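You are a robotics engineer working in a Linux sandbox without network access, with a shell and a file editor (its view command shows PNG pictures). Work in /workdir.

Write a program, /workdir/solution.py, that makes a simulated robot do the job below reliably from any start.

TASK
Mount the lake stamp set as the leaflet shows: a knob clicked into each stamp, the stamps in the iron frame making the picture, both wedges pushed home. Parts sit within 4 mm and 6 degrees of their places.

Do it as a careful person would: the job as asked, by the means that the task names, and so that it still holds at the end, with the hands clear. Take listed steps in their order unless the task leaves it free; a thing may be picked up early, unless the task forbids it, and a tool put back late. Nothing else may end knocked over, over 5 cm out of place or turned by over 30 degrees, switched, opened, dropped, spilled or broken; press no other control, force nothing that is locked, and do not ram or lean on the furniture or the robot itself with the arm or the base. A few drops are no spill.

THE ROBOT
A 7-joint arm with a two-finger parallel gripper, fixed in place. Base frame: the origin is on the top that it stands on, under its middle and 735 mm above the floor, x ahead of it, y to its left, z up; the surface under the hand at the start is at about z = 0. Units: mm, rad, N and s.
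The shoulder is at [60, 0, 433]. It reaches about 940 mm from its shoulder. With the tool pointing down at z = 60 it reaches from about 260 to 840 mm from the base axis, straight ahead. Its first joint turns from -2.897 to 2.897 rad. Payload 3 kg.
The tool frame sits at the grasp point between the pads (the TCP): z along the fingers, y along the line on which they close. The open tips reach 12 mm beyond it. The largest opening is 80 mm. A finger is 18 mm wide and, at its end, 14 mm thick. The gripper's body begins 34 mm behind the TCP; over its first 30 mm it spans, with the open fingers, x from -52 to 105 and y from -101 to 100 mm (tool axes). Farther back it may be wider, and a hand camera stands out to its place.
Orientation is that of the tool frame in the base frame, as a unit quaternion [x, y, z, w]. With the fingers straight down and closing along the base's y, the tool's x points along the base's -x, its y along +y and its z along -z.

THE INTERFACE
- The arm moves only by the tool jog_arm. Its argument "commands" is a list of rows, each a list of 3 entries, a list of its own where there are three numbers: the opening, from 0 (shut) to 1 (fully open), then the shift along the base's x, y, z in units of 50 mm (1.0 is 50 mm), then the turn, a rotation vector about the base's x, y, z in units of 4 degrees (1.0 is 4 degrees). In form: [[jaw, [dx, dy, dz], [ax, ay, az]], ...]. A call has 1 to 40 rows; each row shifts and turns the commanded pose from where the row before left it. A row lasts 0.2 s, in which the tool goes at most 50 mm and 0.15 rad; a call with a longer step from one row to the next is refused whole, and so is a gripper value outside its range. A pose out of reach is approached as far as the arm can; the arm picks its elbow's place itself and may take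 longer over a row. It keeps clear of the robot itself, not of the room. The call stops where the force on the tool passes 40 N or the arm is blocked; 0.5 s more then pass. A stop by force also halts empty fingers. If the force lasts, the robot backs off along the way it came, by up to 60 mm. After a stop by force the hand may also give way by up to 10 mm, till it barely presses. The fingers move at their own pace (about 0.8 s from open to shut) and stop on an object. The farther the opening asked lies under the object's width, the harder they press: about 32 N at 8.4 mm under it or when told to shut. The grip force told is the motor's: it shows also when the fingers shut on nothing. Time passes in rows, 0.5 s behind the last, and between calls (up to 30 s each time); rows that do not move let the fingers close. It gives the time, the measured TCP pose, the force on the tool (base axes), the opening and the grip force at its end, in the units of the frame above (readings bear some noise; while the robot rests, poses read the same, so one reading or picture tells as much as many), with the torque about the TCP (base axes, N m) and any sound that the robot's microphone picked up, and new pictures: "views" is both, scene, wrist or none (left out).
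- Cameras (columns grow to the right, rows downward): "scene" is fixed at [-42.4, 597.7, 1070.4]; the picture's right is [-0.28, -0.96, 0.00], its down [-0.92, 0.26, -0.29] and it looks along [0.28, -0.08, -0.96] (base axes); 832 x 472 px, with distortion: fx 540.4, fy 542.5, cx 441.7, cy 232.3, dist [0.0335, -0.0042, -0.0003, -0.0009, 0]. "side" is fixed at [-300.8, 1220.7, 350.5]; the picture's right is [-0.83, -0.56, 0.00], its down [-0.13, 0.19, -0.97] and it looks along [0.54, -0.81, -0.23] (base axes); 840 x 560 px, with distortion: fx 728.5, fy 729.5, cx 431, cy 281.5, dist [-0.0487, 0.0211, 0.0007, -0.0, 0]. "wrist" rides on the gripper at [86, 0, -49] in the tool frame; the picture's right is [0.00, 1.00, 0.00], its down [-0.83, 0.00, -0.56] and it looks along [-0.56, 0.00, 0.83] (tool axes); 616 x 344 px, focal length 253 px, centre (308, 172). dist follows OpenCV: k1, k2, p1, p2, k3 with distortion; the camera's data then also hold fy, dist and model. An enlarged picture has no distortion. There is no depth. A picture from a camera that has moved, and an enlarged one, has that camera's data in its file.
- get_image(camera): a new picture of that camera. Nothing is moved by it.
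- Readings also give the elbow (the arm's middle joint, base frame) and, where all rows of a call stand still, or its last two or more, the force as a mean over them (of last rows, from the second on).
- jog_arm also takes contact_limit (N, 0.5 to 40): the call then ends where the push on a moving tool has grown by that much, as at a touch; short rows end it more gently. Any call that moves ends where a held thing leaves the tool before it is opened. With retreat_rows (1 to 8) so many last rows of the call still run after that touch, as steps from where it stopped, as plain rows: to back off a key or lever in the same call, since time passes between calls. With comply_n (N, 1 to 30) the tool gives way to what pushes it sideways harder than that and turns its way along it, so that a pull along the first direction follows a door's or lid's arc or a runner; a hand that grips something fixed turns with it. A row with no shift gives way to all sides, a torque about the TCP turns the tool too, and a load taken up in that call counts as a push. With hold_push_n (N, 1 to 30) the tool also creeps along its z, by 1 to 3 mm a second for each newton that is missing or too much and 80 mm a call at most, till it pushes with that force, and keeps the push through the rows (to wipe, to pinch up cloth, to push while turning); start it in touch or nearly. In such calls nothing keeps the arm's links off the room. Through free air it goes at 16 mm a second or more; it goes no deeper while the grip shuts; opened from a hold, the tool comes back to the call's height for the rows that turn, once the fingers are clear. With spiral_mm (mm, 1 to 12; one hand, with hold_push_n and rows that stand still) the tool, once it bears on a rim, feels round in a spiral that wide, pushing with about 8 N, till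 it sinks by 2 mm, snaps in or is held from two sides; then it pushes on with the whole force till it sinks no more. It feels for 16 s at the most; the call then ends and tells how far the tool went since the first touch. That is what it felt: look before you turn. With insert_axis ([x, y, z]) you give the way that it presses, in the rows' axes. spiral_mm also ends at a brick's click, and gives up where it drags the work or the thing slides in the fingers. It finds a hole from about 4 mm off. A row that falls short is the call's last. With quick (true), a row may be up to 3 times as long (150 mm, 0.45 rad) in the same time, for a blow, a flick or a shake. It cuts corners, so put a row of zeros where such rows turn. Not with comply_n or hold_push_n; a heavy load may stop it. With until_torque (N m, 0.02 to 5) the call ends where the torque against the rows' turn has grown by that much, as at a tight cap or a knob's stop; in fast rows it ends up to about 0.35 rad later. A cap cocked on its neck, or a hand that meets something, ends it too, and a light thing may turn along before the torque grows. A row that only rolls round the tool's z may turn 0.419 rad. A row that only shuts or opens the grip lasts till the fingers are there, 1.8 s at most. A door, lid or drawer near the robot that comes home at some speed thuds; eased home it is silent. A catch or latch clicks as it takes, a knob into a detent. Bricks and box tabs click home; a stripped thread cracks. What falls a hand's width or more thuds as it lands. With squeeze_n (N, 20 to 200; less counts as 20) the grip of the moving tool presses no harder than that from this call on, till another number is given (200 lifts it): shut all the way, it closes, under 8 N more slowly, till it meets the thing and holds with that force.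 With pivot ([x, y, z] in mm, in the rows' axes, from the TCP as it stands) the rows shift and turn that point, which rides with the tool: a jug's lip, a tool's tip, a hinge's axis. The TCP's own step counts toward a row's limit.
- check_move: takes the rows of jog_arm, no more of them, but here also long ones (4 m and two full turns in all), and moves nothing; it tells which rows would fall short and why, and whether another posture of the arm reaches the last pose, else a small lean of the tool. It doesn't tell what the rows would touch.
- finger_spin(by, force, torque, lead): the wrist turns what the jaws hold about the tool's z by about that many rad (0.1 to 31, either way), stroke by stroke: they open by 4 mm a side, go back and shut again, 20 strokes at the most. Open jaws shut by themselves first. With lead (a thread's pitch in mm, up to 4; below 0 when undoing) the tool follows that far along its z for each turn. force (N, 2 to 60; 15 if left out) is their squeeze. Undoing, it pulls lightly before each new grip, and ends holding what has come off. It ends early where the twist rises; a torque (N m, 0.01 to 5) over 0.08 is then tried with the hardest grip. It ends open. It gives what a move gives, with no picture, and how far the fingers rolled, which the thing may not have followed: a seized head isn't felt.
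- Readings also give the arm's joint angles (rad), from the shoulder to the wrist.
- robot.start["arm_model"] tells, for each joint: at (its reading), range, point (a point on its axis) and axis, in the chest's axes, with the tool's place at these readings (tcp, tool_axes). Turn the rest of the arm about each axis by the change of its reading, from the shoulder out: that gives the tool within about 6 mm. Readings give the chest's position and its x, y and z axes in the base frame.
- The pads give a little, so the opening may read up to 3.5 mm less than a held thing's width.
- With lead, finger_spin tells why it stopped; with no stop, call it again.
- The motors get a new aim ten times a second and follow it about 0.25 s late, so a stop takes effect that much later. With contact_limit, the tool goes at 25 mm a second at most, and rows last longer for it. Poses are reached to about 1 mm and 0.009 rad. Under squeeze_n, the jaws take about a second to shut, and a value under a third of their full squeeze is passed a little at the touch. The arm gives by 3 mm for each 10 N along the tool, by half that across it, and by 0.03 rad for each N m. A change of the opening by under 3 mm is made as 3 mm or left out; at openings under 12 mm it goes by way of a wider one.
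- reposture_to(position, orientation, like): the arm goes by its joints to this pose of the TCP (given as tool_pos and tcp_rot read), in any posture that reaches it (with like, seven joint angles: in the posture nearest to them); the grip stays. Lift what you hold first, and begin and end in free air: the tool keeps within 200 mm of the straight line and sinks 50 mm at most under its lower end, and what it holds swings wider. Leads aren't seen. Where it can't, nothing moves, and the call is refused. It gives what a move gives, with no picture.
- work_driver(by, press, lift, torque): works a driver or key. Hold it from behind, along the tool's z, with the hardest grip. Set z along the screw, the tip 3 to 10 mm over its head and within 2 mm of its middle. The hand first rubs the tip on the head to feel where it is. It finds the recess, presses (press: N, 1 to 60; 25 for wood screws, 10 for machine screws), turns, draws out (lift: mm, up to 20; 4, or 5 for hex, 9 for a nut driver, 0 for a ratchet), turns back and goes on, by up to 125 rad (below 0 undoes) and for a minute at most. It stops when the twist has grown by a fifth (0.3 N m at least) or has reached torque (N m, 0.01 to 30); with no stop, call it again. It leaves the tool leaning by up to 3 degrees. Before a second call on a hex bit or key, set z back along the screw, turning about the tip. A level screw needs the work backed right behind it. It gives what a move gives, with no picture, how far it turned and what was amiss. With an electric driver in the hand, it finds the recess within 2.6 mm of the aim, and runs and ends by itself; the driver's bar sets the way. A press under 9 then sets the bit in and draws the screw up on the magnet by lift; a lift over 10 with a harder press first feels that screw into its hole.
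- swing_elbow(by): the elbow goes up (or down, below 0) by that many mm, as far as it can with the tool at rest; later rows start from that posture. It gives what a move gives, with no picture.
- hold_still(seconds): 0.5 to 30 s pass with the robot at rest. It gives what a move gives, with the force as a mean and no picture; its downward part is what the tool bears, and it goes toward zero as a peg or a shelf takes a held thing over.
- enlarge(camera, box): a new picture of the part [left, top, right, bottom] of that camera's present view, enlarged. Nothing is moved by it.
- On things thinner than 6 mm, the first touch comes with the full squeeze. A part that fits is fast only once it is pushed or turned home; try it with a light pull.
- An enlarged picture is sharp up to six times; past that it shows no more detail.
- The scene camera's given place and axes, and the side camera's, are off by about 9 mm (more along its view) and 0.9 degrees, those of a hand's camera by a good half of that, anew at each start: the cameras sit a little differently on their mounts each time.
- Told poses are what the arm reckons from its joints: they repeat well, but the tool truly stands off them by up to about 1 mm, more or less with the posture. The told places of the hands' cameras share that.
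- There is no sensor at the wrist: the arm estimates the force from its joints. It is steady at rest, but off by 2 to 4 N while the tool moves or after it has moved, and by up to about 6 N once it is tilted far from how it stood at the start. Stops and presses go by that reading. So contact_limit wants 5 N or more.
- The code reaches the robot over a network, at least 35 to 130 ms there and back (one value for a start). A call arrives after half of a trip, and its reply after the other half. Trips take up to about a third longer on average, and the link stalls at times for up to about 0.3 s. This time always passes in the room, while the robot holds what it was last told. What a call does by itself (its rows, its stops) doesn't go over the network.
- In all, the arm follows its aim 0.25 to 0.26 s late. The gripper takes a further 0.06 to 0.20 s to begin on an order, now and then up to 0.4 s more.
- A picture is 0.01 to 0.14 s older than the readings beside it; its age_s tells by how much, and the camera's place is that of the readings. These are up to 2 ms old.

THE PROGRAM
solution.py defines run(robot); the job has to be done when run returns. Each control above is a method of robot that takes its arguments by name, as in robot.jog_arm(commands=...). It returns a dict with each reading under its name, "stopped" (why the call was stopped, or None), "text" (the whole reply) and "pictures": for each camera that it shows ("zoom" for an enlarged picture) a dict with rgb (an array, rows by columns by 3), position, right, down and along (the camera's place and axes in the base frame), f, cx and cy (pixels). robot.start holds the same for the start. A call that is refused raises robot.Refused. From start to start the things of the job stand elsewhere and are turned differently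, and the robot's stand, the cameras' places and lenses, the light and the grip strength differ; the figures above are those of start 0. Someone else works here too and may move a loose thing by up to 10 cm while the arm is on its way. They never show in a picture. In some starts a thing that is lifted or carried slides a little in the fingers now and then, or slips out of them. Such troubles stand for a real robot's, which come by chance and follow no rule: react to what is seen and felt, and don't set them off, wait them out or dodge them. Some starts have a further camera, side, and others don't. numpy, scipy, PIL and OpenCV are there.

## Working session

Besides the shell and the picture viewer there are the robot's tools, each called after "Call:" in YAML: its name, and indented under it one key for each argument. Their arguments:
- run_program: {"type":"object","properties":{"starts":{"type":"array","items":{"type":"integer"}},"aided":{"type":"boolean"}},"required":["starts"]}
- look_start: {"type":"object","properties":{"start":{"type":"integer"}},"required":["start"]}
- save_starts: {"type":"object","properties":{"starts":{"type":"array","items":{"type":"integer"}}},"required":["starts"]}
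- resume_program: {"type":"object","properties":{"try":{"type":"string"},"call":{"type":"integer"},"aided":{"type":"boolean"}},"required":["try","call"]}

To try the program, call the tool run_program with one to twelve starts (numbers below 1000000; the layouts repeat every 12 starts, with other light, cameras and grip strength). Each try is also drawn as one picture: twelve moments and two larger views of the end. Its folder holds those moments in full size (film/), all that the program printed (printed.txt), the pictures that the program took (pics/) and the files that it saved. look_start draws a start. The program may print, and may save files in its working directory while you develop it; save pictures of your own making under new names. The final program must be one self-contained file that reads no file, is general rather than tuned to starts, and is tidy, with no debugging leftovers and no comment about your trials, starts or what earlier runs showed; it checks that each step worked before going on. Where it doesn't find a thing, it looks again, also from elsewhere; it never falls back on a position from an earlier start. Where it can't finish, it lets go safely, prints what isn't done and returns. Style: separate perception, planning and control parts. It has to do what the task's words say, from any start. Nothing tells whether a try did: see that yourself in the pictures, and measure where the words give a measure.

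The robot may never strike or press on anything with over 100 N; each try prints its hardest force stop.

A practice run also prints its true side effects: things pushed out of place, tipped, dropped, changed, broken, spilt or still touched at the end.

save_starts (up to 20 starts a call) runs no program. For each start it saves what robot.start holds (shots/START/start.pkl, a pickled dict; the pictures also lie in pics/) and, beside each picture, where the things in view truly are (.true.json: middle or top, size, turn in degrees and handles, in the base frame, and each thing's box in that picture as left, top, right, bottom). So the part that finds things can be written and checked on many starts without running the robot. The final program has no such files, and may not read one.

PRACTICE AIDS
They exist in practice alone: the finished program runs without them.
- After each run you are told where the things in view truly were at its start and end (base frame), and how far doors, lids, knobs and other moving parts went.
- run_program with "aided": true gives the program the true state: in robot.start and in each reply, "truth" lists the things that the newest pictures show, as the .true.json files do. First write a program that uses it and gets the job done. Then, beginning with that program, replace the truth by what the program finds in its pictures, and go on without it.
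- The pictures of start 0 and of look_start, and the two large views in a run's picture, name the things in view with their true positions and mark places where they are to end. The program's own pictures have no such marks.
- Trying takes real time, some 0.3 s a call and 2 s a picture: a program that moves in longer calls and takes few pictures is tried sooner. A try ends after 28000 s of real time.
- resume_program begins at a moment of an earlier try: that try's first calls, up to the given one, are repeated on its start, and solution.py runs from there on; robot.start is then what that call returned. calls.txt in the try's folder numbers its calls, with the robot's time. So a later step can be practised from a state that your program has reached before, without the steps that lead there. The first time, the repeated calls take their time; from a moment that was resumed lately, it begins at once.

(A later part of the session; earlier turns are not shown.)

```bash
cd /workdir; cat src/44_grasps*
```

```text
# ======================================================================================
# Planning: grasps and places
# ======================================================================================

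APPROACH = np.array([0, 5, 12, 22, 36, 55])  # the hand comes in and leaves on a line this long
PICK_GAPS, RELEASE_GAP = (3.5, 5, 7, 10, 14), 5.0  # how much wider than a part the fingers open
PUSH_GAP = 6.0  # the room that shut fingers like to have round them
FINE_GRASP = 2.0  # a grasp that costs less is good enough to mount a part with
POOR_GRASP = 7.5  # rather than taken with a dearer grasp, a knob is pushed aside


@dataclass
class Grasp:
    """The tool's pose in a part's axes, the part's width there, and how poor a choice it is."""
    hold: np.ndarray
    width: float
    cost: float


@dataclass
class Reach:
    """A pose at which the hand takes or leaves a part, and the direction that it comes from."""
    grasp: Grasp
    tool: np.ndarray
    back: np.ndarray
    opening: float
    cost: float

    @property
    def part(self):
        return self.tool @ inverse(self.grasp.hold)

    def short_by(self, distance=APPROACH[-1]):
        return moved(self.tool, self.back * distance)

    def for_part_at(self, pose):
        return replace(self, tool=pose @ self.grasp.hold)


@functools.cache
def pinch(lowest, yaw, pitch):
    """A tool pose over the origin, with the lowest corner of its pads at this height."""
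    rise = FINGER_TIP * np.cos(np.radians(pitch)) + 9 * abs(np.sin(np.radians(pitch)))
    return turn(z=yaw) @ shift(z=lowest + rise) @ DOWN @ turn(y=pitch)


def box_grasps(thing, solid, axes, depths):
    """Grasps of one of a part's boxes, however it lies: across each of these axes that is about level."""
    grasps, into = [], inverse(thing.pose @ solid)[:3, :3]
    for across in [2 * (thing.pose @ solid)[:3, axis] for axis in axes]:
        closing = unit(across)
        if abs(closing[2]) > 0.6:
            continue
        up = unit((0, 0, 1) - closing * closing[2])
        top = shift(*origin(thing.pose @ solid) + up / np.abs(into @ up).max())
        top[:3, :3] = np.column_stack([np.cross(closing, up), closing, up])
        end = max(1 / np.abs(into @ top[:3, 0]).max() - 5, 0)
        asides = np.unique(np.linspace(-end, end, 5 + 2 * int(end / 14)))
        for yaw, aside, depth, pitch in itertools.product((0, 180), asides, depths, (*range(-36, 49, 12), 56)):
            cost = 4 + abs(aside) / 14 + abs(pitch) / 40 + (depths[0] - depth) / 4
            hold = inverse(thing.pose) @ top @ shift(aside) @ pinch(-depth, yaw, pitch)
            grasps.append(Grasp(hold, length(across), cost))
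    return grasps


def stamp_grasps(stamp):
    """Shallow upright grasps suit the frame, off the middle if knobs are in the way; deep leaning
    ones reach more places."""
    if stamp.knobbed:
        return [replace(grasp, hold=SEATED @ grasp.hold) for grasp in knob_grasps(stamp.knob)]
    grasps = box_grasps(stamp, stamp.design.boxes[0], (0, 1, 2), (18, 14, 10, 6, 4))
    for yaw in (0, 90, 180, 270) if tilt_of(stamp.pose) < 15 else ():
        side, width = stamp.design.size if yaw % 180 == 0 else stamp.design.size[::-1]
        for aside, cost in ((0, 0), (7, 1), (15, 1.6), (23, 1.9)):
            if aside < side / 2 - 8:
                grasps += [Grasp(pinch(-8, yaw, 0) @ shift(x), width, cost) for x in {aside, -aside}]
    return grasps


def knob_grasps(knob):
    """Grasps of the head; leaning along a lying knob, the hand can stand it up afterwards. By the
    neck, askew or end to end, it can still be drawn out of a tight place."""
    if tilt_of(knob.pose) < 20:
        return [Grasp(pinch(KNOB_LENGTH - 16, yaw, 0), KNOB_WIDTH, 0) for yaw in range(0, 360, 15)]
    grasps, into, points = [], inverse(knob.pose), np.concatenate(knob.hulls)
    for yaw in range(0, 360, 10):
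        askew = abs(wrapped(2 * yaw)) / 2
        stations = {KNOB_HEAD: 0, 29: 1.3, 37: 1.3, 20.5: 2.2, 11: 2.5} if askew <= 50 else {20.5: 0}
        pitches = (-30, -15, 0, 15, 30, 40, 45, 50) if askew <= 10 else (-40, -25, -12, 0, 12, 25, 40)
        for station, aside in itertools.product(stations, (0,) if askew <= 50 else (0, -3, 3)):
            axes = shift(*place(knob.pose, (0, 0, station))) @ turn(z=heading(knob.pose[:3, 2]) + yaw)
            along, across, _ = place(inverse(axes), points).T
            across = across[np.abs(along - aside) < 12]
            lowest = -7.8 + (KNOB_HEAD - station) * np.sin(np.radians(KNOB_SLOPE))
            cost = np.interp(askew, (0, 10, 20, 40, 60, 80, 90), (0, 0.8, 2.5, 4, 8, 4.5, 3.5))
            for pitch, rise in itertools.product(pitches, (0, 1.3, 2.8)):
                centre = shift(aside + pitch / 22, (across.min() + across.max()) / 2)
                hold = into @ axes @ centre @ pinch(lowest + rise, 0, pitch)
                lean = 1.2 * (0.85 + hold[2, 2]) if askew <= 10 else abs(pitch) / 25
                shallow = rise / 2 * (1 if station > 25 else 2)
                grasps.append(Grasp(hold, np.ptp(across), cost + stations[station] + lean + shallow + abs(aside) / 3))
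    return grasps


def wedge_grasps(wedge):
    """A standing wedge is best held by its faces, which sets it straight. Leaning along a lying
    one, the hand can stand it up afterwards; by the blade, it can still be drawn out of a tight place."""
    blade, handle = wedge.design.boxes
    grasps = [Grasp(shift(z=WEDGE_HEIGHT) @ pinch(-depth, yaw, pitch), width, cost + abs(pitch) / 15)
              for width, depth, yaws, cost in ((WEDGE_THICKNESS, 12, (0, 180), 0), (WEDGE_HANDLE, 20, (90, 270), 1.9))
              for yaw in yaws for pitch in (0, -12, 12) if tilt_of(wedge.pose) < 15]
    for grasp in box_grasps(wedge, handle, (0,), (7, 5.5)) if tilt_of(wedge.pose) > 60 else []:
        if -0.78 < grasp.hold[2, 2] < -0.55:
            grasps.append(replace(grasp, cost=grasp.cost - 1.5 + 4 * grasp.hold[2, 2]))
    grasps += box_grasps(wedge, handle, (0, 1), (12, 7, 5.5)) + box_grasps(wedge, blade, (1, 2), (12, 7, 5.5))
    hands = np.array([grasp.hold @ np.concatenate([HAND, finger_boxes(grasp.width + 7)]) for grasp in grasps])
    return [grasp for grasp, room in zip(grasps, clearance(hands, wedge.design.boxes)) if room > 1]


def squared(knob, tool):
    """The pose of a knob once the pads, shutting on its sides, have turned it along themselves."""
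    axis, closing = knob.pose[:3, 2], tool[:3, 1]
    twist = unit(np.cross(closing, axis)) * np.degrees(np.arcsin(closing @ axis))
    return shift(*origin(tool)) @ turn(*twist) @ shift(*-origin(tool)) @ knob.pose


GRASPS = {"stamp": stamp_grasps, "knob": knob_grasps, "wedge": wedge_grasps}


def pushes(thing, way, ground):
    """Poses of the shut fingers just behind a part, to push it in this direction. The highest
    of them pass over a rack or the frame's wall."""
    axes = shift(*thing.middle[:2], ground) @ turn(z=way)
    points = place(inverse(axes), np.concatenate(thing.hulls))
    points = np.concatenate([points, points * (1, 0.4, 1)] if thing.design is not KNOB else [points])
    found = []
    for yaw, pitch, lowest in itertools.product(range(0, 360, 30), (-30, -15, 0, 15, 30), (2, 8, 13.2, 16.5)):
        tool = pinch(lowest, yaw, pitch)
        tips = corners(tool @ finger_boxes(0)[::len(FINGER)]).reshape(-1, 3)
        tips = tips[tips[:, 2] < points[:, 2].max() + 1]
        for aside in (0, -6, 6, -12, 12) if len(tips) else ():
            beside = np.maximum(tips[:, 1].min() + aside - points[:, 1], points[:, 1] - tips[:, 1].max() - aside)
            if (points[beside < -3, 2] > lowest + 2).any():
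                start = axes @ shift(points[beside < 4, 0].min() - tips[:, 0].max() - 3, aside) @ tool
                cost = abs(wrapped(4 * yaw)) / 120 + abs(pitch) / 30 + abs(aside) / 8 + lowest / 6
                found.append(Grasp(inverse(thing.pose) @ start, -PUSH_GAP, cost))
    if not (found and thing.knobbed):
        return found
    hands = np.array([thing.pose @ push.hold @ np.concatenate([HAND, finger_boxes(0)]) for push in found])
    return [push for push, room in zip(found, clearance(hands, thing.knob.boxes)) if room > 4]


def unrest(design, pose):
    """How poor an attitude is for a part that is let go in it. A stamp on its side is half righted."""
    tilt = tilt_of(pose)
    if design is KNOB:
        return abs(tilt - 90 + KNOB_SLOPE) / 15
    if design.kind == "wedge":
        return np.degrees(np.arccos(min(1, abs(pose[2, 1])))) / 15
    return tilt / 12 if tilt < 42 else 8 + abs(tilt - 90) / 8 if abs(tilt - 90) < 16 else 16


def rests(thing, grasp):
    """The poses over the origin in which a hand with this grasp can leave a part on level
    ground, with their costs, best first."""
    pitch = np.degrees(np.arcsin((thing.pose @ grasp.hold)[2, 0]))
    tools = np.array([DOWN @ turn(y=pitch), *[pinch(0, 0, pitch) for pitch in range(-36, 61, 6)]])
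    points = place(tools @ inverse(grasp.hold), np.concatenate(thing.design.hulls))
    tools[:, :3, 3] -= np.column_stack([points[..., :2].mean(1), points[..., 2].min(1) - 0.5])
    lowest = [corners(tools[:, None] @ body)[..., 2].min((1, 2))
              for body in (HAND, finger_boxes(grasp.width + RELEASE_GAP))]
    drops = np.maximum(np.maximum(3 - lowest[0], 1.2 - lowest[1]), 0)
    tools[:, 2, 3] += drops
    poses = tools @ inverse(grasp.hold)
    found = [(pose, drop / 1.5 + unrest(thing.design, pose)) for pose, drop in zip(poses, drops)]
    return sorted(found, key=lambda rest: rest[1])


def next_grasp(thing):
    """The grasp that takes a lying part on best: to mount it, or to right it if it has toppled."""
    grasps = sorted(GRASPS[thing.design.kind](thing), key=lambda grasp: grasp.cost)
    if grasps[0].cost < FINE_GRASP:
        return grasps[0]
    return min(grasps, key=lambda grasp: grasp.cost + rests(thing, grasp)[0][1])


class Planner:
    """Chooses how to take a part and where to leave it. Goals are pairs of a pose and a cost."""

    def __init__(self, chain, scene):
        self.chain, self.scene = chain, scene
        self.failures = []  # poses of the tool that have not worked, and are shunned

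    def reaches(self, thing, options, spares):
        """Those of the options (a grasp, the part's pose, a cost) that the hand can come to, best
        first: from above, or else along the fingers. The spares are gaps to open them by."""
        if not options:
            return []
        solids = np.concatenate([self.scene.obstacles(thing), self.scene.kit @ GROUND])
        tools = np.array([pose @ grasp.hold for grasp, pose, _ in options])
        fingers = np.array([finger_boxes(grasp.width + spares[0]) for grasp, _, _ in options])
        hands = tools[:, None] @ np.concatenate([fingers, np.tile(HAND, (len(tools), 1, 1, 1))], 1)
        free = np.flatnonzero(clearance(hands, solids, 1.1) > 1)
        if not len(free):
            return []
        options, tools = [options[i] for i in free], tools[free]
        closing = tools[:, :3, 1]
        up = unit((0, 0, 1) - closing * closing[:, 2:])
        return self.approaches(thing, options, tools, up, spares) or \
            self.approaches(thing, options, tools, -tools[:, :3, 2], spares)

    def approaches(self, thing, options, tools, backs, spares):
        """The options with a free way in these directions, each with the opening of most room."""
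        obstacles = self.scene.obstacles(thing)
        ways = np.tile(tools[:, None], (1, len(APPROACH), 1, 1))
        ways[..., :3, 3] += backs[:, None] * APPROACH[:, None]

        def room_for(bodies, obstacles=obstacles):
            swept = ways[:, :, None] @ np.array(bodies)[:, None]
            return clearance(swept.reshape(len(ways), -1, 4, 4), obstacles, 8.0)

        joints, strain = self.chain.solve(tools)
        strain = np.maximum(strain, self.chain.solve(ways[:, -1], joints)[1])
        openings = np.minimum(np.add.outer(spares, [grasp.width for grasp, _, _ in options]), FULL_OPENING)
        rooms = np.array([np.minimum(room_for([finger_boxes(opening) for opening in row]), spare / 2)
                          for row, spare in zip(openings, spares)])
        room = np.minimum(rooms.max(0), room_for([HAND]) / 2)
        lifts = room_for([inverse(grasp.hold) @ thing.design.boxes for grasp, _, _ in options], ROBOT_STAND)
        able = np.isfinite(strain) & (room > 0.7) & (lifts > 2)
        able &= clearance(self.chain.wrist_boxes(joints), obstacles) > 5
        for failure in self.failures:
            strain = strain + 6 * np.exp(-separation(tools, failure) / 25)
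        found = [Reach(options[i][0], tools[i], backs[i], openings[rooms[:, i].argmax(), i],
                       options[i][2] + 0.7 * strain[i] + 3 / room[i]) for i in np.flatnonzero(able)]
        return sorted(found, key=lambda reach: reach.cost)

    def picks(self, thing, dearest=np.inf):
        options = [(grasp, thing.pose, grasp.cost) for grasp in GRASPS[thing.design.kind](thing)]
        return self.reaches(thing, [option for option in options if option[2] < dearest], PICK_GAPS)

    def puts(self, thing, grasp, goals):
        return self.reaches(thing, [(grasp, pose, cost) for pose, cost in goals], (RELEASE_GAP,))

    def effort(self, thing):
        """How hard a part is to get at."""
        picks = self.picks(thing, FINE_GRASP) or self.picks(thing)
        return picks[0].cost if picks else np.inf

    def direct_pick(self, thing, goals, tries=24):
        """The best pick from which the part can go straight to one of the goals, if any."""
        best, least = None, np.inf
        for pick in self.picks(thing, FINE_GRASP)[:tries]:
            puts = self.puts(thing, pick.grasp, goals) if pick.cost + 1.2 < least else []
            if puts and pick.cost + puts[0].cost < least:
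                best, least = pick, pick.cost + puts[0].cost
        return best

    def free_corner(self, design):
        """How far to the right and to the front of its place a stamp is clear of its neighbours."""
        half, home = np.array(design.size) / 2, origin(design.home)[:2]
        right, front = 0.0, 0.0
        for other in self.scene.things:
            if other.design.kind == "stamp" and other.design is not design and self.scene.is_mounted(other):
                low, high = self.scene.outline(other)
                across, behind = origin(other.design.home)[:2] - home
                if behind == 0 and across < 0:
                    right = max(right, high[0] + 0.8 - (home[0] - half[0]))
                elif behind > 0 and low[0] < home[0] + half[0] + 3 and high[0] > home[0] - half[0]:
                    front = max(front, home[1] + half[1] - (low[1] - 0.8))
        return np.array([right, -front, 0])

    def stamp_goals(self, design):
        """A stamp over its place; where the fingers find no room it is let go a little higher."""
        pose = self.scene.frame @ shift(*self.free_corner(design)) @ design.home
        return [(moved(pose, (0, 0, drop)), 0.25 * drop) for drop in np.arange(1, 14.1, 0.5)]

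    def knob_goals(self, stamp):
        return [(stamp.knob.pose @ turn(z=yaw), 0.0) for yaw in range(0, 360, 15)]

    def wedge_goals(self, design):
        return [(self.scene.frame @ design.home @ turn(z=yaw), 0.0) for yaw in (0, 180)]

    def rack_goals(self, thing):
        """A knob in a rack's hole, or a wedge in its stand, where it can be taken from above."""
        kit = self.scene.kit
        if thing.design is not KNOB:
            return [(kit @ WEDGE_RESTS[thing.design.name] @ shift(z=rise) @ turn(z=yaw), rise / 2)
                    for rise in (0, 3, 6) for yaw in (0, 180)]
        holes = kit @ np.array([shift(*hole) for hole in RACK_HOLES])
        rooms = clearance((holes @ slab(0, 0, 40, 40, 50, 9))[:, None], self.scene.obstacles(thing))
        stands = holes[rooms > 1] @ SEATED
        costs = [self.effort(Thing(KNOB, stand)) + length(origin(stand) - thing.middle) / 400 for stand in stands]
        return [(stand @ shift(z=rise) @ turn(z=yaw), cost - min(costs) + rise) for stand, cost in zip(stands, costs)
                if cost < np.inf for rise in (0, 2) for yaw in range(0, 360, 20)]

    def spare_goals(self, thing, grasp):
        """A part lying where it has room all round, in easy reach: on the mat or before it."""
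        kit = self.scene.kit
        spots = place(kit, [(x, y, 0) for x in range(-290, 291, 29) for y in (-250, -220, *range(-120, 81, 25))])
        spots[:, 2] = [ground_height(kit, spot) for spot in spots]
        side = length(np.ptp(np.concatenate(thing.design.hulls), axis=0))
        areas = np.array([[shift(*spot) @ slab(0, 0, side, side, 30, 1)] for spot in spots])
        room = clearance(areas, np.concatenate([self.scene.obstacles(), [self.scene.frame @ FRAME_ROOM]]), 50)
        costs = 50 / np.maximum(room, 1) + np.abs(length(spots[:, :2]) - 520) / 120 + \
            length(spots - thing.middle) / 400 + 1.5 * (np.abs(spots[:, 2] - kit[2, 3] - MAT_TOP) > 1)
        rest, _ = rests(thing, grasp)[0]
        poses = [(shift(*spots[i]) @ turn(z=yaw) @ rest, costs[i])
                 for i in np.argsort(costs)[:16] if room[i] > 5 for yaw in range(0, 360, 30)]
        onward, lift = next_grasp(Thing(thing.design, rest)), shift(z=1)
        picks = self.reaches(thing, [(onward, lift @ pose, cost) for pose, cost in poses], PICK_GAPS[-2:])
        handy = [(inverse(lift) @ pick.part, pick.cost) for pick in picks]
        return handy + [(pose, cost + 10) for pose, cost in poses]

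    def relay_pick(self, thing):
        """The best pick from which a part can be laid elsewhere, and righted if it has toppled."""
        picks = sorted(self.picks(thing), key=lambda pick: pick.cost + rests(thing, pick.grasp)[0][1])
        for pick in picks[:10]:
            if self.puts(thing, pick.grasp, self.spare_goals(thing, pick.grasp)):
                return pick
        return None

    def slides_out(self, thing):
        """The straight ways on which a part can be pushed, best first: the cost of the grasps at
        the end, the direction and the shifts along it. Loose knobs are pushed along."""
        grasps, found = [grasp for grasp in GRASPS[thing.design.kind](thing) if grasp.cost < 4.5], []
        firm = [other.boxes for other in self.scene.things if other is not thing and other.design is not KNOB]
        solids = (np.concatenate([self.scene.fixtures(), *firm]), self.scene.kit @ GROUND)
        for way, span in itertools.product(heading(self.scene.kit[:3, 0]) + np.arange(0, 360, 15), (20, 45, 80)):
            path = np.array([shift(*place(turn(z=way), (part, 0, 0))) for part in range(0, span + 1, 5)])
            rooms = [clearance(path[:, None] @ thing.boxes, solid, 0.0) for solid in solids]
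            if all(room.min() > room[0] - 1.5 for room in rooms):
                picks = self.reaches(thing, [(grasp, path[-1] @ thing.pose, grasp.cost) for grasp in grasps], (7,))
                found.append((min([14 - span / 25] + [pick.cost for pick in picks]) + span / 60, way, path))
        return sorted(found, key=lambda slide: slide[0])

    def slides_home(self, thing):
        """The same for a stamp that lies near its place: along each of the frame's axes, unless
        a part that does not belong there would be jammed."""
        if thing.design.kind != "stamp":
            return []
        offset, twist = self.scene.offset(thing)
        if length(offset) > 30 or abs(twist[2]) > 20 or length(twist[:2]) > 35:
            return []
        slew = np.radians(abs(twist[2])) * np.array(thing.design.size[::-1]) / 2
        steps = np.diag((self.free_corner(thing.design) - offset)[:2] + slew * (-1, 1)) @ self.scene.frame[:3, :2].T
        strays = [other.boxes for other in self.scene.strays() if other.design.kind != "stamp"]
        jams, found = np.concatenate([NO_BOXES, *strays]), []
        for step in sorted(steps, key=length, reverse=True):
            path = np.array([shift(*part) for part in np.linspace(0, step + 3 * unit(step), 5)])
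            if length(step) > 1.5 and clearance(path[1:, None] @ thing.boxes, jams).min() > 0:
                found.append((-length(step), heading(step), path))
        return found

    def stroke(self, thing, slides):
        """Where the shut fingers start and end to push a part on the best of these ways, if any."""
        best, least = None, np.inf
        for cost, way, path in slides:
            if cost > least - 1.5:
                break
            stages, options = [], pushes(thing, way, ground_height(self.scene.kit, thing.middle))
            for step in path[[0, *range(len(path) - 1, 1, -4)]]:
                reaches = self.reaches(thing, [(push, step @ thing.pose, push.cost) for push in options], (PUSH_GAP,))
                stages.append({id(reach.grasp): reach for reach in reaches})
                options = [reach.grasp for reach in reaches]
            for push in options:
                worst = cost + max(stage[id(push)].cost for stage in stages)
                if worst < least:
                    best, least = (stages[0][id(push)], stages[1][id(push)]), worst
        return best
```

```bash
cd /workdir; cat src/00_head* src/10_kit* src/30_scene*
```

```text
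"""Mount the lake stamp set in the order of its leaflet.

Row by row from the back, three stamps go into the iron frame and a knob is clicked into each;
then the short wedge and the long wedge are pushed home. A lying knob is first stood in a rack,
so that it can be taken from above. Lengths are in mm and angles in degrees, but for the arm's
joints. Poses are 4 x 4 matrices in the base frame unless their name or comment tells otherwise.
"""
import base64
import collections
import functools
import itertools
from dataclasses import dataclass, replace

import cv2
import numpy as np
from scipy.optimize import least_squares
from scipy.spatial.transform import Rotation


class Setback(Exception):
    """A step has not worked; the job looks again and tries anew."""


# ======================================================================================
# Geometry
# ======================================================================================

def shift(x=0.0, y=0.0, z=0.0):
    pose = np.eye(4)
    pose[:3, 3] = x, y, z
    return pose


def turn(x=0.0, y=0.0, z=0.0):
    """The pose that turns by this rotation vector."""
    pose = np.eye(4)
    pose[:3, :3] = Rotation.from_rotvec([x, y, z], degrees=True).as_matrix()
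    return pose


def nudge(step):
    """The pose for a shift (first three numbers) and a rotation vector (last three)."""
    return shift(*step[:3]) @ turn(*step[3:])


def moved(pose, offset):
    """The pose shifted along the base's axes."""
    return shift(*offset) @ pose


def inverse(pose):
    return np.linalg.inv(pose)


def place(pose, points):
    """Points moved by a pose; a stack of poses gives a stack of point sets."""
    points = np.asarray(points, float)
    if points.ndim == 1:
        return pose[..., :3, :3] @ points + pose[..., :3, 3]
    return points @ np.swapaxes(pose[..., :3, :3], -1, -2) + pose[..., None, :3, 3]


def origin(pose):
    return pose[..., :3, 3]


def length(vectors):
    return np.linalg.norm(vectors, axis=-1)


def unit(vectors):
    return vectors / np.maximum(length(vectors), 1e-9)[..., None]


def turn_between(start, end):
    """The rotation vector, in base axes, that takes one pose to another."""
    change = end[..., :3, :3] @ np.swapaxes(start[..., :3, :3], -1, -2)
    return Rotation.from_matrix(change).as_rotvec(degrees=True)


def separation(first, second):
    """How far apart two poses are; a degree counts as a mm."""
    return length(origin(first) - origin(second)) + length(turn_between(first, second))


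def heading(vector):
    return np.degrees(np.arctan2(vector[..., 1], vector[..., 0]))


def wrapped(angle):
    return (angle + 180) % 360 - 180


def tilt_of(pose):
    """How far the pose's z axis is from pointing up."""
    return np.degrees(np.arccos(np.clip(pose[..., 2, 2], -1, 1)))


def box(low, high):
    """A box, as the matrix that maps the cube from -1 to 1 on it."""
    low, high = np.array(low, float), np.array(high, float)
    return shift(*(low + high) / 2) @ np.diag([*np.abs(high - low) / 2, 1])


def slab(x, y, width, depth, top, bottom=0.0):
    return box((x - width / 2, y - depth / 2, bottom), (x + width / 2, y + depth / 2, top))


def corners(boxes):
    return place(boxes, list(itertools.product((-1, 1), repeat=3)))


def gaps(first, second):
    """The least distance that parts two boxes, pair by pair; 0 or less where they meet."""
    ours, theirs = np.swapaxes(first[:, :3, :3], 1, 2), np.swapaxes(second[:, :3, :3], 1, 2)
    edges = np.concatenate([ours, theirs], 1)
    crossed = np.cross(ours[:, :, None], theirs[:, None]).reshape(-1, 9, 3)
    axes = unit(np.concatenate([edges, crossed], 1))
    apart = np.abs(axes @ (origin(first) - origin(second))[..., None])[..., 0]
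    return (apart - np.abs(axes @ np.swapaxes(edges, 1, 2)).sum(2)).max(1)


def clearance(bodies, obstacles, ample=20.0):
    """How near each body (a row of boxes) comes to the obstacles, up to an ample distance."""
    ours, theirs = np.abs(bodies[..., :3, :3]).sum(-1), np.abs(obstacles[:, :3, :3]).sum(-1)
    apart = np.abs(origin(bodies)[:, :, None] - origin(obstacles)) - ours[:, :, None] - theirs
    body, part, obstacle = np.nonzero(apart.max(-1) < ample)
    nearest = np.full(len(bodies), float(ample))
    np.minimum.at(nearest, body, gaps(bodies[body, part], obstacles[obstacle]))
    return nearest


def lathe(profile, sides=20):
    """Points on a body of revolution about z, from (height, radius) pairs."""
    angles = np.linspace(0, 2 * np.pi, sides, endpoint=False)
    return np.array([(r * np.cos(a), r * np.sin(a), z) for z, r in profile for a in angles])


DOWN = turn(y=180)
NO_BOXES = np.zeros((0, 4, 4))


# ======================================================================================
# The kit
# Its axes: origin on the table under the iron frame's middle, x to the picture's right,
# y towards the leaflet. The frame can slide on the mat; its axes start out as the kit's.
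# ======================================================================================

MAT_SIZE, MAT_TOP = (680, 330), 6.0
FRAME_OUTER, FRAME_INNER, FRAME_MOUTH = (188.5, 142.3), (168.5, 122.5), (172.2, 125.8)
FRAME_TOP, FRAME_FLOOR, BRASS_WIDTH = 26.0, 11.0, 60.4
RACK_TOP, STAND_TOP = 18.0, 20.0
RACKS = [slab(230, 60, 178, 24, RACK_TOP), slab(-215, 125, 228, 24, RACK_TOP)]
RACK_HOLES = [(155 + 50 * i, 60, RACK_TOP) for i in range(4)] + \
             [(-115 - 50 * i, 125, RACK_TOP) for i in range(5)]
WEDGE_STANDS = [slab(215, 128, 126, 22, STAND_TOP), slab(0, -122, 181, 22, STAND_TOP)]
FRAME_WALLS = np.array([slab(side * 89.25, 0, 10, 142.5, FRAME_TOP) for side in (-1, 1)] +
                       [slab(0, side * 66.25, 188.5, 10, FRAME_TOP) for side in (-1, 1)])
FRAME_ROOM = slab(0, 0, *FRAME_OUTER, 80)
ROOM_WALL = slab(0, 440, 2400, 110, 1200)
FIXTURES = np.array([*RACKS, *WEDGE_STANDS, ROOM_WALL])
GROUND = np.array([slab(0, 0, 4000, 4000, 0, -200), slab(0, 0, *MAT_SIZE, MAT_TOP, -200),
                   slab(0, 0, *FRAME_INNER, FRAME_FLOOR, -200)])

# The leaflet stands behind the mat. Its axes: origin at the middle of its foot, z up its face.
LEAFLET_WIDTH, LEAFLET_LEAN = 420.0, turn(x=-27.7)
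LEAFLET_REST = shift(0, 182, 0) @ LEAFLET_LEAN
LEAFLET = box((-LEAFLET_WIDTH / 2 - 2, -1, -10), (LEAFLET_WIDTH / 2 + 2, 150, 310))

# A stamp's axes: origin at its hole, in the top face; x and y as in the picture.
STAMP_HEIGHT = 20.0
STAMP_ROWS = [(35, {"treetop": 63, "cloud": 41, "bird": 53}),
              (45, {"trunk": 49, "hillside": 71, "peak": 37}),
              (31, {"ripple": 43, "shore": 67, "bay": 47})]

# A knob's axes: origin at the tip of its peg, z towards its head.
KNOB_LENGTH, KNOB_PEG, KNOB_HEAD, KNOB_WIDTH = 41.0, 10.0, 33.0, 17.0
KNOB_PROFILE = [(0, 2.5), (1.3, 3.75), (9.9, 3.75), (10, 6), (13, 6), (19, 5), (27, 8.5), (38.5, 8.5),
                (40.3, 7), (41, 4.5)]
KNOB_SLOPE, KNOB_LYING_HEIGHT = 9.0, 7.4  # of its axis and its middle, as it lies on peg and head
SEATED = shift(z=-KNOB_PEG)  # a knob in the axes of the hole that it stands in

# A wedge's axes: origin under the middle of its blade, x along it, z up its handle.
WEDGE_THICKNESS, WEDGE_BLADE, WEDGE_HEIGHT, WEDGE_HANDLE = 8.0, 24.0, 66.0, 28.0


@dataclass(eq=False)
class Design:
    """What a part is like, and its pose in the frame's axes once it is mounted."""
    name: str
    kind: str
    size: tuple
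    boxes: np.ndarray
    hulls: list  # the points of each of its convex parts
    painted: list  # the same for what has its one strong colour: of a stamp, the red rubber
    home: np.ndarray = None

    @property
    def title(self):
        return self.kind if self.name == self.kind else f"{self.name} {self.kind}"


def stamp_designs():
    designs, back = {}, FRAME_INNER[1] / 2 - 0.5
    for depth, row in STAMP_ROWS:
        left = -FRAME_INNER[0] / 2 + 0.5
        for name, width in row.items():
            home = shift(left + width / 2, back - depth / 2, FRAME_FLOOR + STAMP_HEIGHT)
            boxes = np.array([slab(0, 0, width, depth, 0, -STAMP_HEIGHT)])
            rubber = corners(np.array([slab(0, 0, width - 3, depth - 3, 1 - STAMP_HEIGHT, -STAMP_HEIGHT)]))
            designs[name] = Design(name, "stamp", (width, depth), boxes, corners(boxes), rubber, home)
            left += width + 1
        back -= depth + 1
    return designs


def wedge_design(name, span, home):
    boxes = np.array([slab(0, 0, span, WEDGE_THICKNESS, WEDGE_BLADE),
                      slab(0, 0, WEDGE_HANDLE, WEDGE_THICKNESS, WEDGE_HEIGHT, WEDGE_BLADE)])
    return Design(name, "wedge", (span, WEDGE_THICKNESS), boxes, corners(boxes), corners(boxes), home)


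STAMPS = stamp_designs()
KNOB_HULLS = [lathe(KNOB_PROFILE[:3]), lathe(KNOB_PROFILE[3:6]), lathe(KNOB_PROFILE[5:])]
KNOB_BOXES = np.array([slab(0, 0, 7.5, 7.5, 10), slab(0, 0, 12, 12, 23, 10), slab(0, 0, 17, 17, 41, 23)])
KNOB = Design("knob", "knob", (KNOB_WIDTH, KNOB_WIDTH), KNOB_BOXES, KNOB_HULLS, KNOB_HULLS)
WEDGES = {"short": wedge_design("short", 112, shift(80, 4.2, FRAME_FLOOR) @ turn(z=90)),
          "long": wedge_design("long", 167, shift(0, -57, FRAME_FLOOR))}
WEDGE_RESTS = {"short": shift(215, 128, MAT_TOP), "long": shift(0, -122, MAT_TOP)}


@dataclass(eq=False)
class Thing:
    """A part where it was last seen, and how well it matched the pictures there."""
    design: Design
    pose: np.ndarray
    match: float = 0.0
    inspected: bool = False  # seen from close by
    knobbed: bool = False  # of a stamp: its knob has clicked in

    @property
    def boxes(self):
        own = self.pose @ self.design.boxes
        return np.concatenate([own, self.knob.boxes]) if self.knobbed else own

    @property
    def knob(self):
        return Thing(KNOB, self.pose @ SEATED)

    @property
    def hulls(self):
        return [place(self.pose, hull) for hull in self.design.hulls]

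    @property
    def painted(self):
        return [place(self.pose, hull) for hull in self.design.painted]

    @property
    def middle(self):
        points = corners(self.design.boxes).reshape(-1, 3)
        return place(self.pose, (points.min(0) + points.max(0)) / 2)


def ground_height(kit, point):
    """The height of the table, the mat or the frame's floor under a point."""
    local = place(inverse(GROUND) @ inverse(kit), point)
    return max(place(kit @ top, (0, 0, 1))[2] for top in GROUND[(np.abs(local[:, :2]) < 1).all(1)])


def lying_knob(x, y, ground, yaw, slope=KNOB_SLOPE):
    """The pose of a knob whose middle lies over a point; the yaw runs from its peg to its head."""
    height = np.interp(slope, (0, KNOB_SLOPE), (KNOB_WIDTH / 2, KNOB_LYING_HEIGHT))
    return shift(x, y, ground + height) @ turn(z=yaw) @ turn(y=90 - slope) @ shift(z=-KNOB_LENGTH / 2)


# ======================================================================================
# Perception: what is known of the table
# ======================================================================================

class Scene:
    """The kit, the frame and the parts where they were last seen, but for the one in the hand."""

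    def __init__(self):
        self.kit, self.frame, self.leaflet, self.things = None, None, None, []
        self.mirages = []  # sightings that a closer look has not borne out

    def fixtures(self):
        if self.kit is None:
            return ROBOT_STAND
        leaflet = self.kit @ LEAFLET_REST @ np.diag([2, 1, 1, 1]) if self.leaflet is None else self.leaflet
        return np.concatenate([ROBOT_STAND, self.frame @ FRAME_WALLS, self.kit @ FIXTURES, [leaflet @ LEAFLET]])

    def obstacles(self, without=None):
        others = [thing.boxes for thing in self.things if thing is not without]
        return np.concatenate([self.fixtures(), *others])

    def all_of(self, design):
        return [thing for thing in self.things if thing.design is design]

    def knobs(self):
        """All knobs, also those in stamps."""
        return self.all_of(KNOB) + [thing.knob for thing in self.things if thing.knobbed]

    def neighbours(self, thing):
        """The other parts round a part; the knobs in stamps count as parts of their own."""
        others = [other for other in self.things if other is not thing]
        others += [stamp.knob for stamp in others if stamp.knobbed]
        return [other for other in others if length(other.middle - thing.middle) < 130]

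    def missing(self):
        """The designs of which fewer parts are known than the kit has."""
        single = [design for design in (*STAMPS.values(), *WEDGES.values()) if not self.all_of(design)]
        return single + [KNOB] * (len(self.knobs()) < len(STAMPS))

    def credit(self, thing):
        """A part's match, less for each mm that it would reach into the ground or the leaflet."""
        solids = np.concatenate([self.kit @ GROUND, [self.leaflet @ LEAFLET]])
        inside = 1 - np.abs(place(inverse(solids), np.concatenate(thing.hulls)))
        depth = (inside * np.linalg.norm(solids[:, :3, :3], axis=1)[:, None]).min(-1).max()
        return thing.match - 0.04 * max(0, depth - 3)

    def is_near_kit(self, point):
        return (np.abs(place(inverse(self.kit), point)[:2]) < (460, 350)).all()

    def forget(self, thing):
        if thing in self.things:
            self.things.remove(thing)

    def in_frame(self):
        """The parts that lie in or on the frame."""
        room = np.array([self.frame @ FRAME_ROOM @ np.diag([0.97, 0.97, 1, 1])])
        return [thing for thing in self.things if clearance(thing.boxes[None], room)[0] < -1]

    def follow(self, frame):
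        """Takes over a new pose of the frame; the parts in it have moved with it."""
        for thing in self.in_frame():
            thing.pose = frame @ inverse(self.frame) @ thing.pose
        self.frame = frame

    def note(self, thing):
        """Keeps a part that has been sighted, if it can be real and is not known better."""
        rivals = [old for old in self.all_of(thing.design)
                  if thing.design is not KNOB or length(old.middle - thing.middle) < 11]
        doubts = [old for old in self.mirages if length(old.middle - thing.middle) < 20]
        real = self.is_near_kit(thing.middle) and self.credit(thing) > thing.match - 0.15 and len(doubts) < 2
        if real and not any(old.inspected or old.knobbed or old.match > thing.match for old in rivals):
            self.things = [old for old in self.things if old not in rivals] + [thing]

    def note_parts(self, view, middle, half):
        """Keeps the parts that a view shows lying as usual round a point on the mat."""
        sure = [thing.design for thing in self.things if thing.inspected]
        stamps = [design for design in STAMPS.values() if design not in sure]
        for thing in (*find_stamps(view, middle + (0, 0, STAMP_HEIGHT - 2), half, stamps),
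                      *find_knobs(view, self.kit, middle + (0, 0, KNOB_LYING_HEIGHT), half, self.knobs())):
            self.note(thing)

    def note_toppled(self, view, middle, half, design):
        """Keeps what may be a missing part in an unusual attitude: by its face, or by its colour."""
        point = middle + (0, 0, STAMP_HEIGHT)
        if design.kind == "stamp":
            for stamp in find_stamps(view, point, half, [design], toppled=True):
                self.note(stamp)
        patches = Patches(view, design, point, self.knobs() + self.things)
        least = {"knob": 90, "stamp": 250, "wedge": 500}[design.kind]
        spots = patches.points[(patches.areas > least) & (patches.areas < 25 * least)]
        for spot in spots[np.argsort(length(spots - point))]:
            if length(spot - point) < half and design in self.missing():
                thing = Thing(design, turn(x=180 if design.kind == "stamp" else 90))
                self.note(replace(thing, pose=moved(thing.pose, spot - thing.middle)))

    def offset(self, thing):
        """A part's shift and turn from its place, in the frame's axes."""
        pose, home = inverse(self.frame) @ thing.pose, thing.design.home
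        return origin(pose) - origin(home), turn_between(home, pose)

    def is_mounted(self, thing):
        """Whether a part is in its place. Stamps have some slack, which the wedges take out."""
        if thing.design is KNOB:
            return False
        offset, twist = self.offset(thing)
        if thing.design.kind == "wedge":
            twist[2] = wrapped(2 * twist[2]) / 2
        return length(offset[:2]) < 5.5 and abs(offset[2]) < 2 and length(twist) < 5.5

    def strays(self):
        return [thing for thing in self.in_frame() if not self.is_mounted(thing)]

    def outline(self, thing):
        """The least and the greatest x, y and z of a part, in the frame's axes."""
        points = place(inverse(self.frame), np.concatenate(thing.hulls))
        return points.min(0), points.max(0)
```

```bash
cd /workdir; cat src/60_* src/62_* src/66_*
```

```text
# ======================================================================================
# Control
# ======================================================================================

class Arm:
    """Moves the arm and the fingers, and keeps their latest readings."""

    def __init__(self, robot):
        self.robot, self.opening = robot, FULL_OPENING
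        self.read(robot.start)
        self.aim = self.pose

    def read(self, reply):
        self.pose = shift(*reply["tool_pos"])
        self.pose[:3, :3] = Rotation.from_quat(reply["tcp_rot"]).as_matrix()
        self.joints = np.array(reply["joint angles"])
        self.force = np.array(reply["ft_force"])
        self.width = reply["gripper_width"]
        self.clicked = any(sound in str(reply.get("heard")) for sound in ("snap", "click"))
        self.stopped = reply["stopped"]

    def row(self, step=np.zeros(3), twist=np.zeros(3)):
        return [self.opening / FULL_OPENING, (step / 50).tolist(), (twist / 4).tolist()]

    def rows(self, poses, stride=40.0, swing=8.0):
        """Rows from the present aim through these poses."""
        rows = []
        for last, pose in zip([self.aim, *poses], poses):
            step, twist = origin(pose) - origin(last), turn_between(last, pose)
            count = int(np.ceil(max(length(step) / stride, length(twist) / swing, 1)))
            rows += [self.row(step / count, twist / count)] * count
        return rows

    def jog(self, poses, stride=40.0, **options):
        """Goes through the poses; tells whether it was stopped on the way."""
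        rows = self.rows(poses, stride) + [self.row()]
        for first in range(0, len(rows), 40):
            self.read(self.robot.jog_arm(commands=rows[first:first + 40], **options))
            if self.stopped:
                self.aim = self.pose
                if "left the tool" in self.stopped:
                    raise Setback("the part has slipped out of the fingers")
                return True
        self.aim = poses[-1]
        return False

    def move(self, *poses, stride=40.0):
        """Goes through the poses in free air, and checks that it has come to the last."""
        stopped = self.jog(poses, stride)
        miss = length(origin(self.pose) - origin(poses[-1]))
        astray = miss > 5 or length(turn_between(self.pose, poses[-1])) > 3
        self.aim = self.pose
        if stopped or astray:
            raise Setback(f"the arm has stopped {miss:.0f} mm short")

    def feel(self, *poses, limit=8.0, stride=2.5):
        """Goes through the poses, slowly to the last, till it touches something; tells how far
        short it has stayed."""
        for pose in poses:
            stopped = self.jog([pose], stride if pose is poses[-1] else 5.0, contact_limit=limit)
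            self.aim = self.pose
            if stopped:
                break
        return length(origin(self.pose) - origin(poses[-1]))

    def press(self, most):
        """Pushes down step by step up to a force or a click, and eases off; tells if it clicked."""
        for _ in range(int(most / 4)):
            if self.clicked or self.force[2] > most or self.jog([moved(self.aim, (0, 0, -1.5))]):
                break
        clicked = self.clicked
        self.jog([self.pose])
        return clicked

    def can_follow(self, poses):
        rows = self.rows(poses, stride=1000, swing=90)
        return "would fall short" not in self.robot.check_move(commands=rows)["text"]

    def set_fingers(self, opening):
        self.opening = float(np.clip(opening, 0, FULL_OPENING))
        self.read(self.robot.jog_arm(commands=[self.row()] * 2))

    def raise_elbow(self):
        self.read(self.robot.swing_elbow(by=150))
        self.aim = self.pose

    def reposture(self, pose, joints):
        try:
            self.read(self.robot.reposture_to(
                position=origin(pose).tolist(), like=joints.tolist(),
                orientation=Rotation.from_matrix(pose[:3, :3]).as_quat().tolist()))
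        except self.robot.Refused as refusal:
            raise Setback("the arm cannot change its posture") from refusal
        self.aim = self.pose

    def picture(self, camera="wrist", box=None):
        if box is None:
            return self.robot.get_image(camera=camera)["pictures"][camera]
        return self.robot.enlarge(camera=camera, box=box)["pictures"]["zoom"]


class Pilot:
    """Takes the hand through the room on planned routes."""

    HIGH = 320.0  # above everything on the table

    def __init__(self, arm, chain, scene):
        self.arm, self.chain, self.scene = arm, chain, scene
        self.load = NO_BOXES  # what the hand holds, in the tool's axes

    @property
    def body(self):
        return np.concatenate([HAND, finger_boxes(max(self.arm.opening, self.arm.width)), self.load])

    def travel(self, goal, *onward):
        """Goes to a pose in free air, in a posture that can go on through the onward poses."""
        arm, obstacles = self.arm, self.scene.obstacles()
        for remedy in (None, self.draw_out, arm.raise_elbow, lambda: self.change_posture(goal)):
            if remedy:
                remedy()
            found = routes(self.chain, arm.pose, arm.joints, goal, self.body, obstacles)
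            for route in itertools.islice(found, 2):
                if arm.can_follow([*route, *onward]):
                    arm.move(*route)
                    return
        raise Setback("the arm finds no way there")

    def draw_out(self):
        """Moves to where the arm has more freedom: off its stand, or in from full stretch."""
        arm, start = self.arm, self.arm.pose
        step = unit(origin(start)[:2]) * np.clip(480 - length(origin(start)[:2]), -130, 130)
        for share, rise in ((1, 100), (1, 40), (0.5, 10)):
            goal = moved(start, (*share * step, min(rise, self.HIGH - start[2, 3])))
            if is_clear(np.array([start, goal]), self.body, self.scene.obstacles()) and arm.can_follow([goal]):
                return arm.move(goal)

    def change_posture(self, goal):
        """Goes by the joints, high above everything, to the usual posture: over a goal, or nearby."""
        arm = self.arm
        arm.jog([at_least(arm.pose, self.HIGH)])
        poses = at_least([goal, turn(z=heading(origin(arm.pose))) @ shift(420) @ DOWN], self.HIGH)
        for pose, joints, strain in zip(poses, *self.chain.solve(poses)):
            swing = self.chain.forward(np.linspace(arm.joints, joints, 30))[0]
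            if np.isfinite(strain) and clearance(swing[:, None] @ self.body, self.scene.obstacles()).min() > 15:
                return arm.reposture(pose, joints)

    def take_viewpoint(self, poses, costs):
        """Goes to the easiest of these poses."""
        choice = easiest(self.chain, np.array(poses), np.array(costs), self.arm.joints, self.body,
                         self.scene.obstacles())
        for pose in choice[:3]:
            try:
                return self.travel(pose)
            except Setback:
                continue
        raise Setback("the camera cannot be brought there")


class Hand:
    """Takes parts, carries them and leaves them, and checks each step by touch."""

    PROBES = [(0, 0), (2, 0), (-2, 0), (4.2, 0), (-4, 0), (0, 0), (0, 1.8), (0, -1.8), (6.2, 0)]  # for a hole

    def __init__(self, arm, pilot, eyes, planner):
        self.arm, self.pilot, self.eyes, self.planner = arm, pilot, eyes, planner
        self.scene, self.held = planner.scene, None
        self.planned, self.grasp = None, None  # the grasp as it was meant, and as it has come out
        self.up = None  # which way was up, in the tool's axes, as the part was taken

    def hold(self, thing=None, tool=None):
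        """Notes that the hand, at this pose, holds a part; or that it is empty."""
        self.held, self.pilot.load = thing, NO_BOXES
        if thing is not None:
            self.grasp = replace(self.planned, hold=inverse(thing.pose) @ tool)
            self.pilot.load = inverse(tool) @ thing.boxes

    @property
    def held_pose(self):
        return self.arm.pose @ inverse(self.grasp.hold)

    def is_holding(self):
        """Whether the part that was taken is still between the fingers."""
        if self.held is not None:
            self.arm.set_fingers(0)
            if self.arm.width < 4:
                self.hold()
        return self.held is not None

    def go_before(self, reach):
        try:
            self.pilot.travel(reach.short_by(), reach.tool)
        except Setback:
            self.planner.failures.append(reach.tool)
            raise

    def give_up(self, reach, reason):
        self.planner.failures.append(reach.tool)
        self.arm.move(reach.short_by(), stride=15)
        raise Setback(reason)

    def grip(self, thing, pick):
        """Looks at a part once more, comes down on it and shuts the fingers."""
        self.arm.set_fingers(pick.opening)
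        self.go_before(pick)
        self.eyes.check(thing)
        pick, thing.inspected = pick.for_part_at(thing.pose), False
        if self.arm.feel(pick.short_by(25), pick.tool) > 2.5:
            self.give_up(pick, f"the fingers have met something at the {thing.design.title}")
        tool = self.arm.pose @ shift(y=place(inverse(self.arm.pose), origin(pick.tool))[1])
        self.arm.set_fingers(0)
        as_planned = -4.5 < self.arm.width - pick.grasp.width < 2
        if not (as_planned or thing.design is KNOB and pick.grasp.cost >= FINE_GRASP and self.arm.width > 8):
            self.arm.set_fingers(pick.opening)
            self.give_up(pick, f"the fingers have missed the {thing.design.title}")
        if thing.design is KNOB and self.arm.width < KNOB_WIDTH:
            thing.pose = squared(thing, tool)
        self.scene.forget(thing)
        self.planned = pick.grasp if as_planned else replace(pick.grasp, width=self.arm.width + 10)
        self.up = tool[2, :3]
        self.hold(thing, tool)
        return pick

    def take(self, thing, pick):
        self.arm.move(self.grip(thing, pick).short_by(), stride=15)

    def shove(self, thing, start, end):
        """Comes down behind a part with the fingers shut, and pushes it gently."""
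        self.arm.set_fingers(0)
        self.go_before(start)
        thing.inspected = False
        if self.arm.feel(start.short_by(25), start.tool) > 2.5:
            self.give_up(start, f"the fingers have met something behind the {thing.design.title}")
        self.arm.feel(end.tool, limit=7)
        self.planner.failures.append(start.tool)
        thing.pose = moved(thing.pose, 0.8 * (origin(self.arm.pose) - origin(start.tool)))
        self.arm.move(moved(self.arm.pose, start.back * APPROACH[-1]), stride=15)
        self.arm.set_fingers(FULL_OPENING)

    def best_put(self, goals, near=None):
        puts = self.planner.puts(self.held, self.grasp, goals)
        if not puts and separation(self.planned.hold, self.grasp.hold) < 6:
            puts = [replace(put, grasp=self.grasp).for_part_at(put.part)
                    for put in self.planner.puts(self.held, self.planned, goals)]
        if not puts:
            raise Setback(f"the {self.held.design.title} cannot be put there as it is held")
        return puts[0] if near is None else min(puts, key=lambda put: put.cost + separation(put.tool, near) / 10)

    def bring(self, goals):
        """Carries the part to before the best of the goals, and sees there how a stamp is held."""
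        put = self.best_put(goals)
        for _ in range(3):
            self.go_before(put)
            if self.held.design.kind != "stamp":
                return put
            self.held.pose = self.held_pose
            self.eyes.check_held(self.held)
            self.hold(self.held, self.arm.pose)
            put = self.best_put(goals, near=put.tool)
            if separation(put.short_by(), self.arm.pose) < 12:
                return put
        raise Setback(f"the {self.held.design.title} keeps sliding in the fingers")

    def leave(self, put, pose):
        """Opens the fingers, notes the part at this pose and draws back."""
        thing = self.held
        self.arm.set_fingers(put.opening)
        thing.pose = pose
        self.scene.things.append(thing)
        self.hold()
        self.arm.aim = self.arm.pose
        self.arm.move(moved(self.arm.pose, put.back * APPROACH[-1]), stride=15)

    def lay_down(self):
        """Lowers the part on a free spot till it touches, and lets go."""
        put = self.best_put(self.planner.spare_goals(self.held, self.grasp))
        self.go_before(put)
        if self.arm.feel(put.short_by(28), put.short_by(-1.0), limit=6) > 25:
            self.give_up(put, f"something lies where the {self.held.design.title} was to go")
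        self.leave(put, put.part)

    def let_go(self):
        """The last resort: lowers the part where it is till it touches, and opens the fingers."""
        self.arm.feel(moved(self.arm.pose, (0, 0, -self.arm.pose[2, 3])), limit=6)
        self.arm.set_fingers(self.arm.width + 2 * RELEASE_GAP)
        self.hold()
        self.arm.move(moved(self.arm.pose, (0, 0, APPROACH[-1])), stride=15)

    def sink(self, put, depth, limit):
        """Feels for the hole under what the hand holds, lifting it between tries, and sinks it in.
        A part that has slid in the fingers is off towards what was down as it was taken; one that
        gives way in them is not tried again."""
        across, deep = unit(np.cross(put.tool[:3, 1], (0, 0, 1))), depth - 3
        across *= np.copysign(1, across @ put.tool[:3, :3] @ self.up)
        for ahead, aside in self.PROBES:
            seat = moved(put.tool, ahead * across + aside * put.tool[:3, 1])
            short = self.arm.feel(moved(seat, put.back * (depth + 7)), seat, limit=limit, stride=1.5)
            if short < deep or self.arm.clicked:
                return
            deep = short - 3.5
            self.arm.jog([moved(self.arm.pose, put.back * 6)])
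            if short < depth - 3:
                break
        self.give_up(put, f"the {self.held.design.title} has missed its hole")

    def stand(self):
        """Stands a knob in a rack, or a wedge in its stand."""
        put = self.bring(self.planner.rack_goals(self.held))
        top = self.scene.kit[2, 3] + (RACK_TOP if self.held.design is KNOB else STAND_TOP)
        self.sink(put, top - put.part[2, 3], limit=8)
        self.leave(put, put.part)

    def set_stamp(self, goals):
        """Lowers a stamp into the frame clear of its neighbours, slides it to them and lets go."""
        put, stamp = self.bring(goals), self.held
        aside = self.scene.frame[:3, :3] @ (2, -2, 0)
        if self.arm.feel(moved(put.short_by(25), aside), moved(put.tool, aside)) > 3.5:
            self.give_up(put, f"the {stamp.design.title} has met something in the frame")
        self.arm.move(put.tool)
        floor = place(self.scene.frame, origin(stamp.design.home))[2]
        self.leave(put, moved(put.part, (0, 0, floor - put.part[2, 3])))

    def click_knob(self, stamp):
        """Pushes a knob into a stamp till it clicks; with the fingertips, if it slides in the grip."""
        put, knob = self.bring(self.planner.knob_goals(stamp)), self.held
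        self.eyes.check(stamp, knob)
        put = self.best_put(self.planner.knob_goals(stamp), near=put.tool)
        self.sink(put, KNOB_PEG, limit=13)
        clicked = self.arm.press(28)
        self.leave(put, put.part)
        if not clicked:
            top = moved(put.tool, (0, 0, place(put.part, (0, 0, KNOB_LENGTH))[2] + FINGER_TIP - put.tool[2, 3]))
            self.arm.set_fingers(0)
            self.arm.feel(moved(top, (0, 0, 12)), top, stride=1.5)
            clicked = self.arm.press(30)
            self.arm.move(put.short_by(), stride=15)
        if not clicked:
            raise Setback(f"the knob has not clicked into the {stamp.design.title}")
        stamp.knobbed = True
        self.scene.forget(knob)

    def set_wedge(self, goals):
        """Lowers a wedge over the frame's wall, shoves the stamps in with it and pushes it home.
        If it touches the wall on the way, it has sagged in the fingers by that much."""
        put, wedge = self.bring(goals), self.held
        along, across = put.part[:3, 0], put.part[:3, 1]
        outward = across * np.sign(across @ (origin(put.part) - origin(self.scene.frame)))
        rim = FRAME_TOP - FRAME_FLOOR + 2
        short = self.arm.feel(moved(put.short_by(35), 7 * outward), moved(put.short_by(rim), 7 * outward))
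        if short > 9:
            self.give_up(put, f"the {wedge.design.title} has met something over the frame")
        sag = short + 2 if self.arm.stopped else 0
        above = put.back * (rim + sag)
        self.arm.jog([moved(put.tool, above + 7 * outward)])
        for inward, aside in ((0, 0), (1.5, 0), (0, 2), (0, -2), (3, 0), (-2, 0), (4.5, 0)):
            seat = moved(put.tool, aside * along - inward * outward)
            self.arm.feel(moved(seat, above - outward), limit=7, stride=1.5)
            if self.arm.feel(moved(seat, above), seat, limit=12, stride=1.5) < 8 + sag:
                self.arm.press(20)
                return self.leave(put, put.part)
            self.arm.jog([moved(seat, above)])
        self.give_up(put, f"the {wedge.design.title} has not gone into its gap")
```

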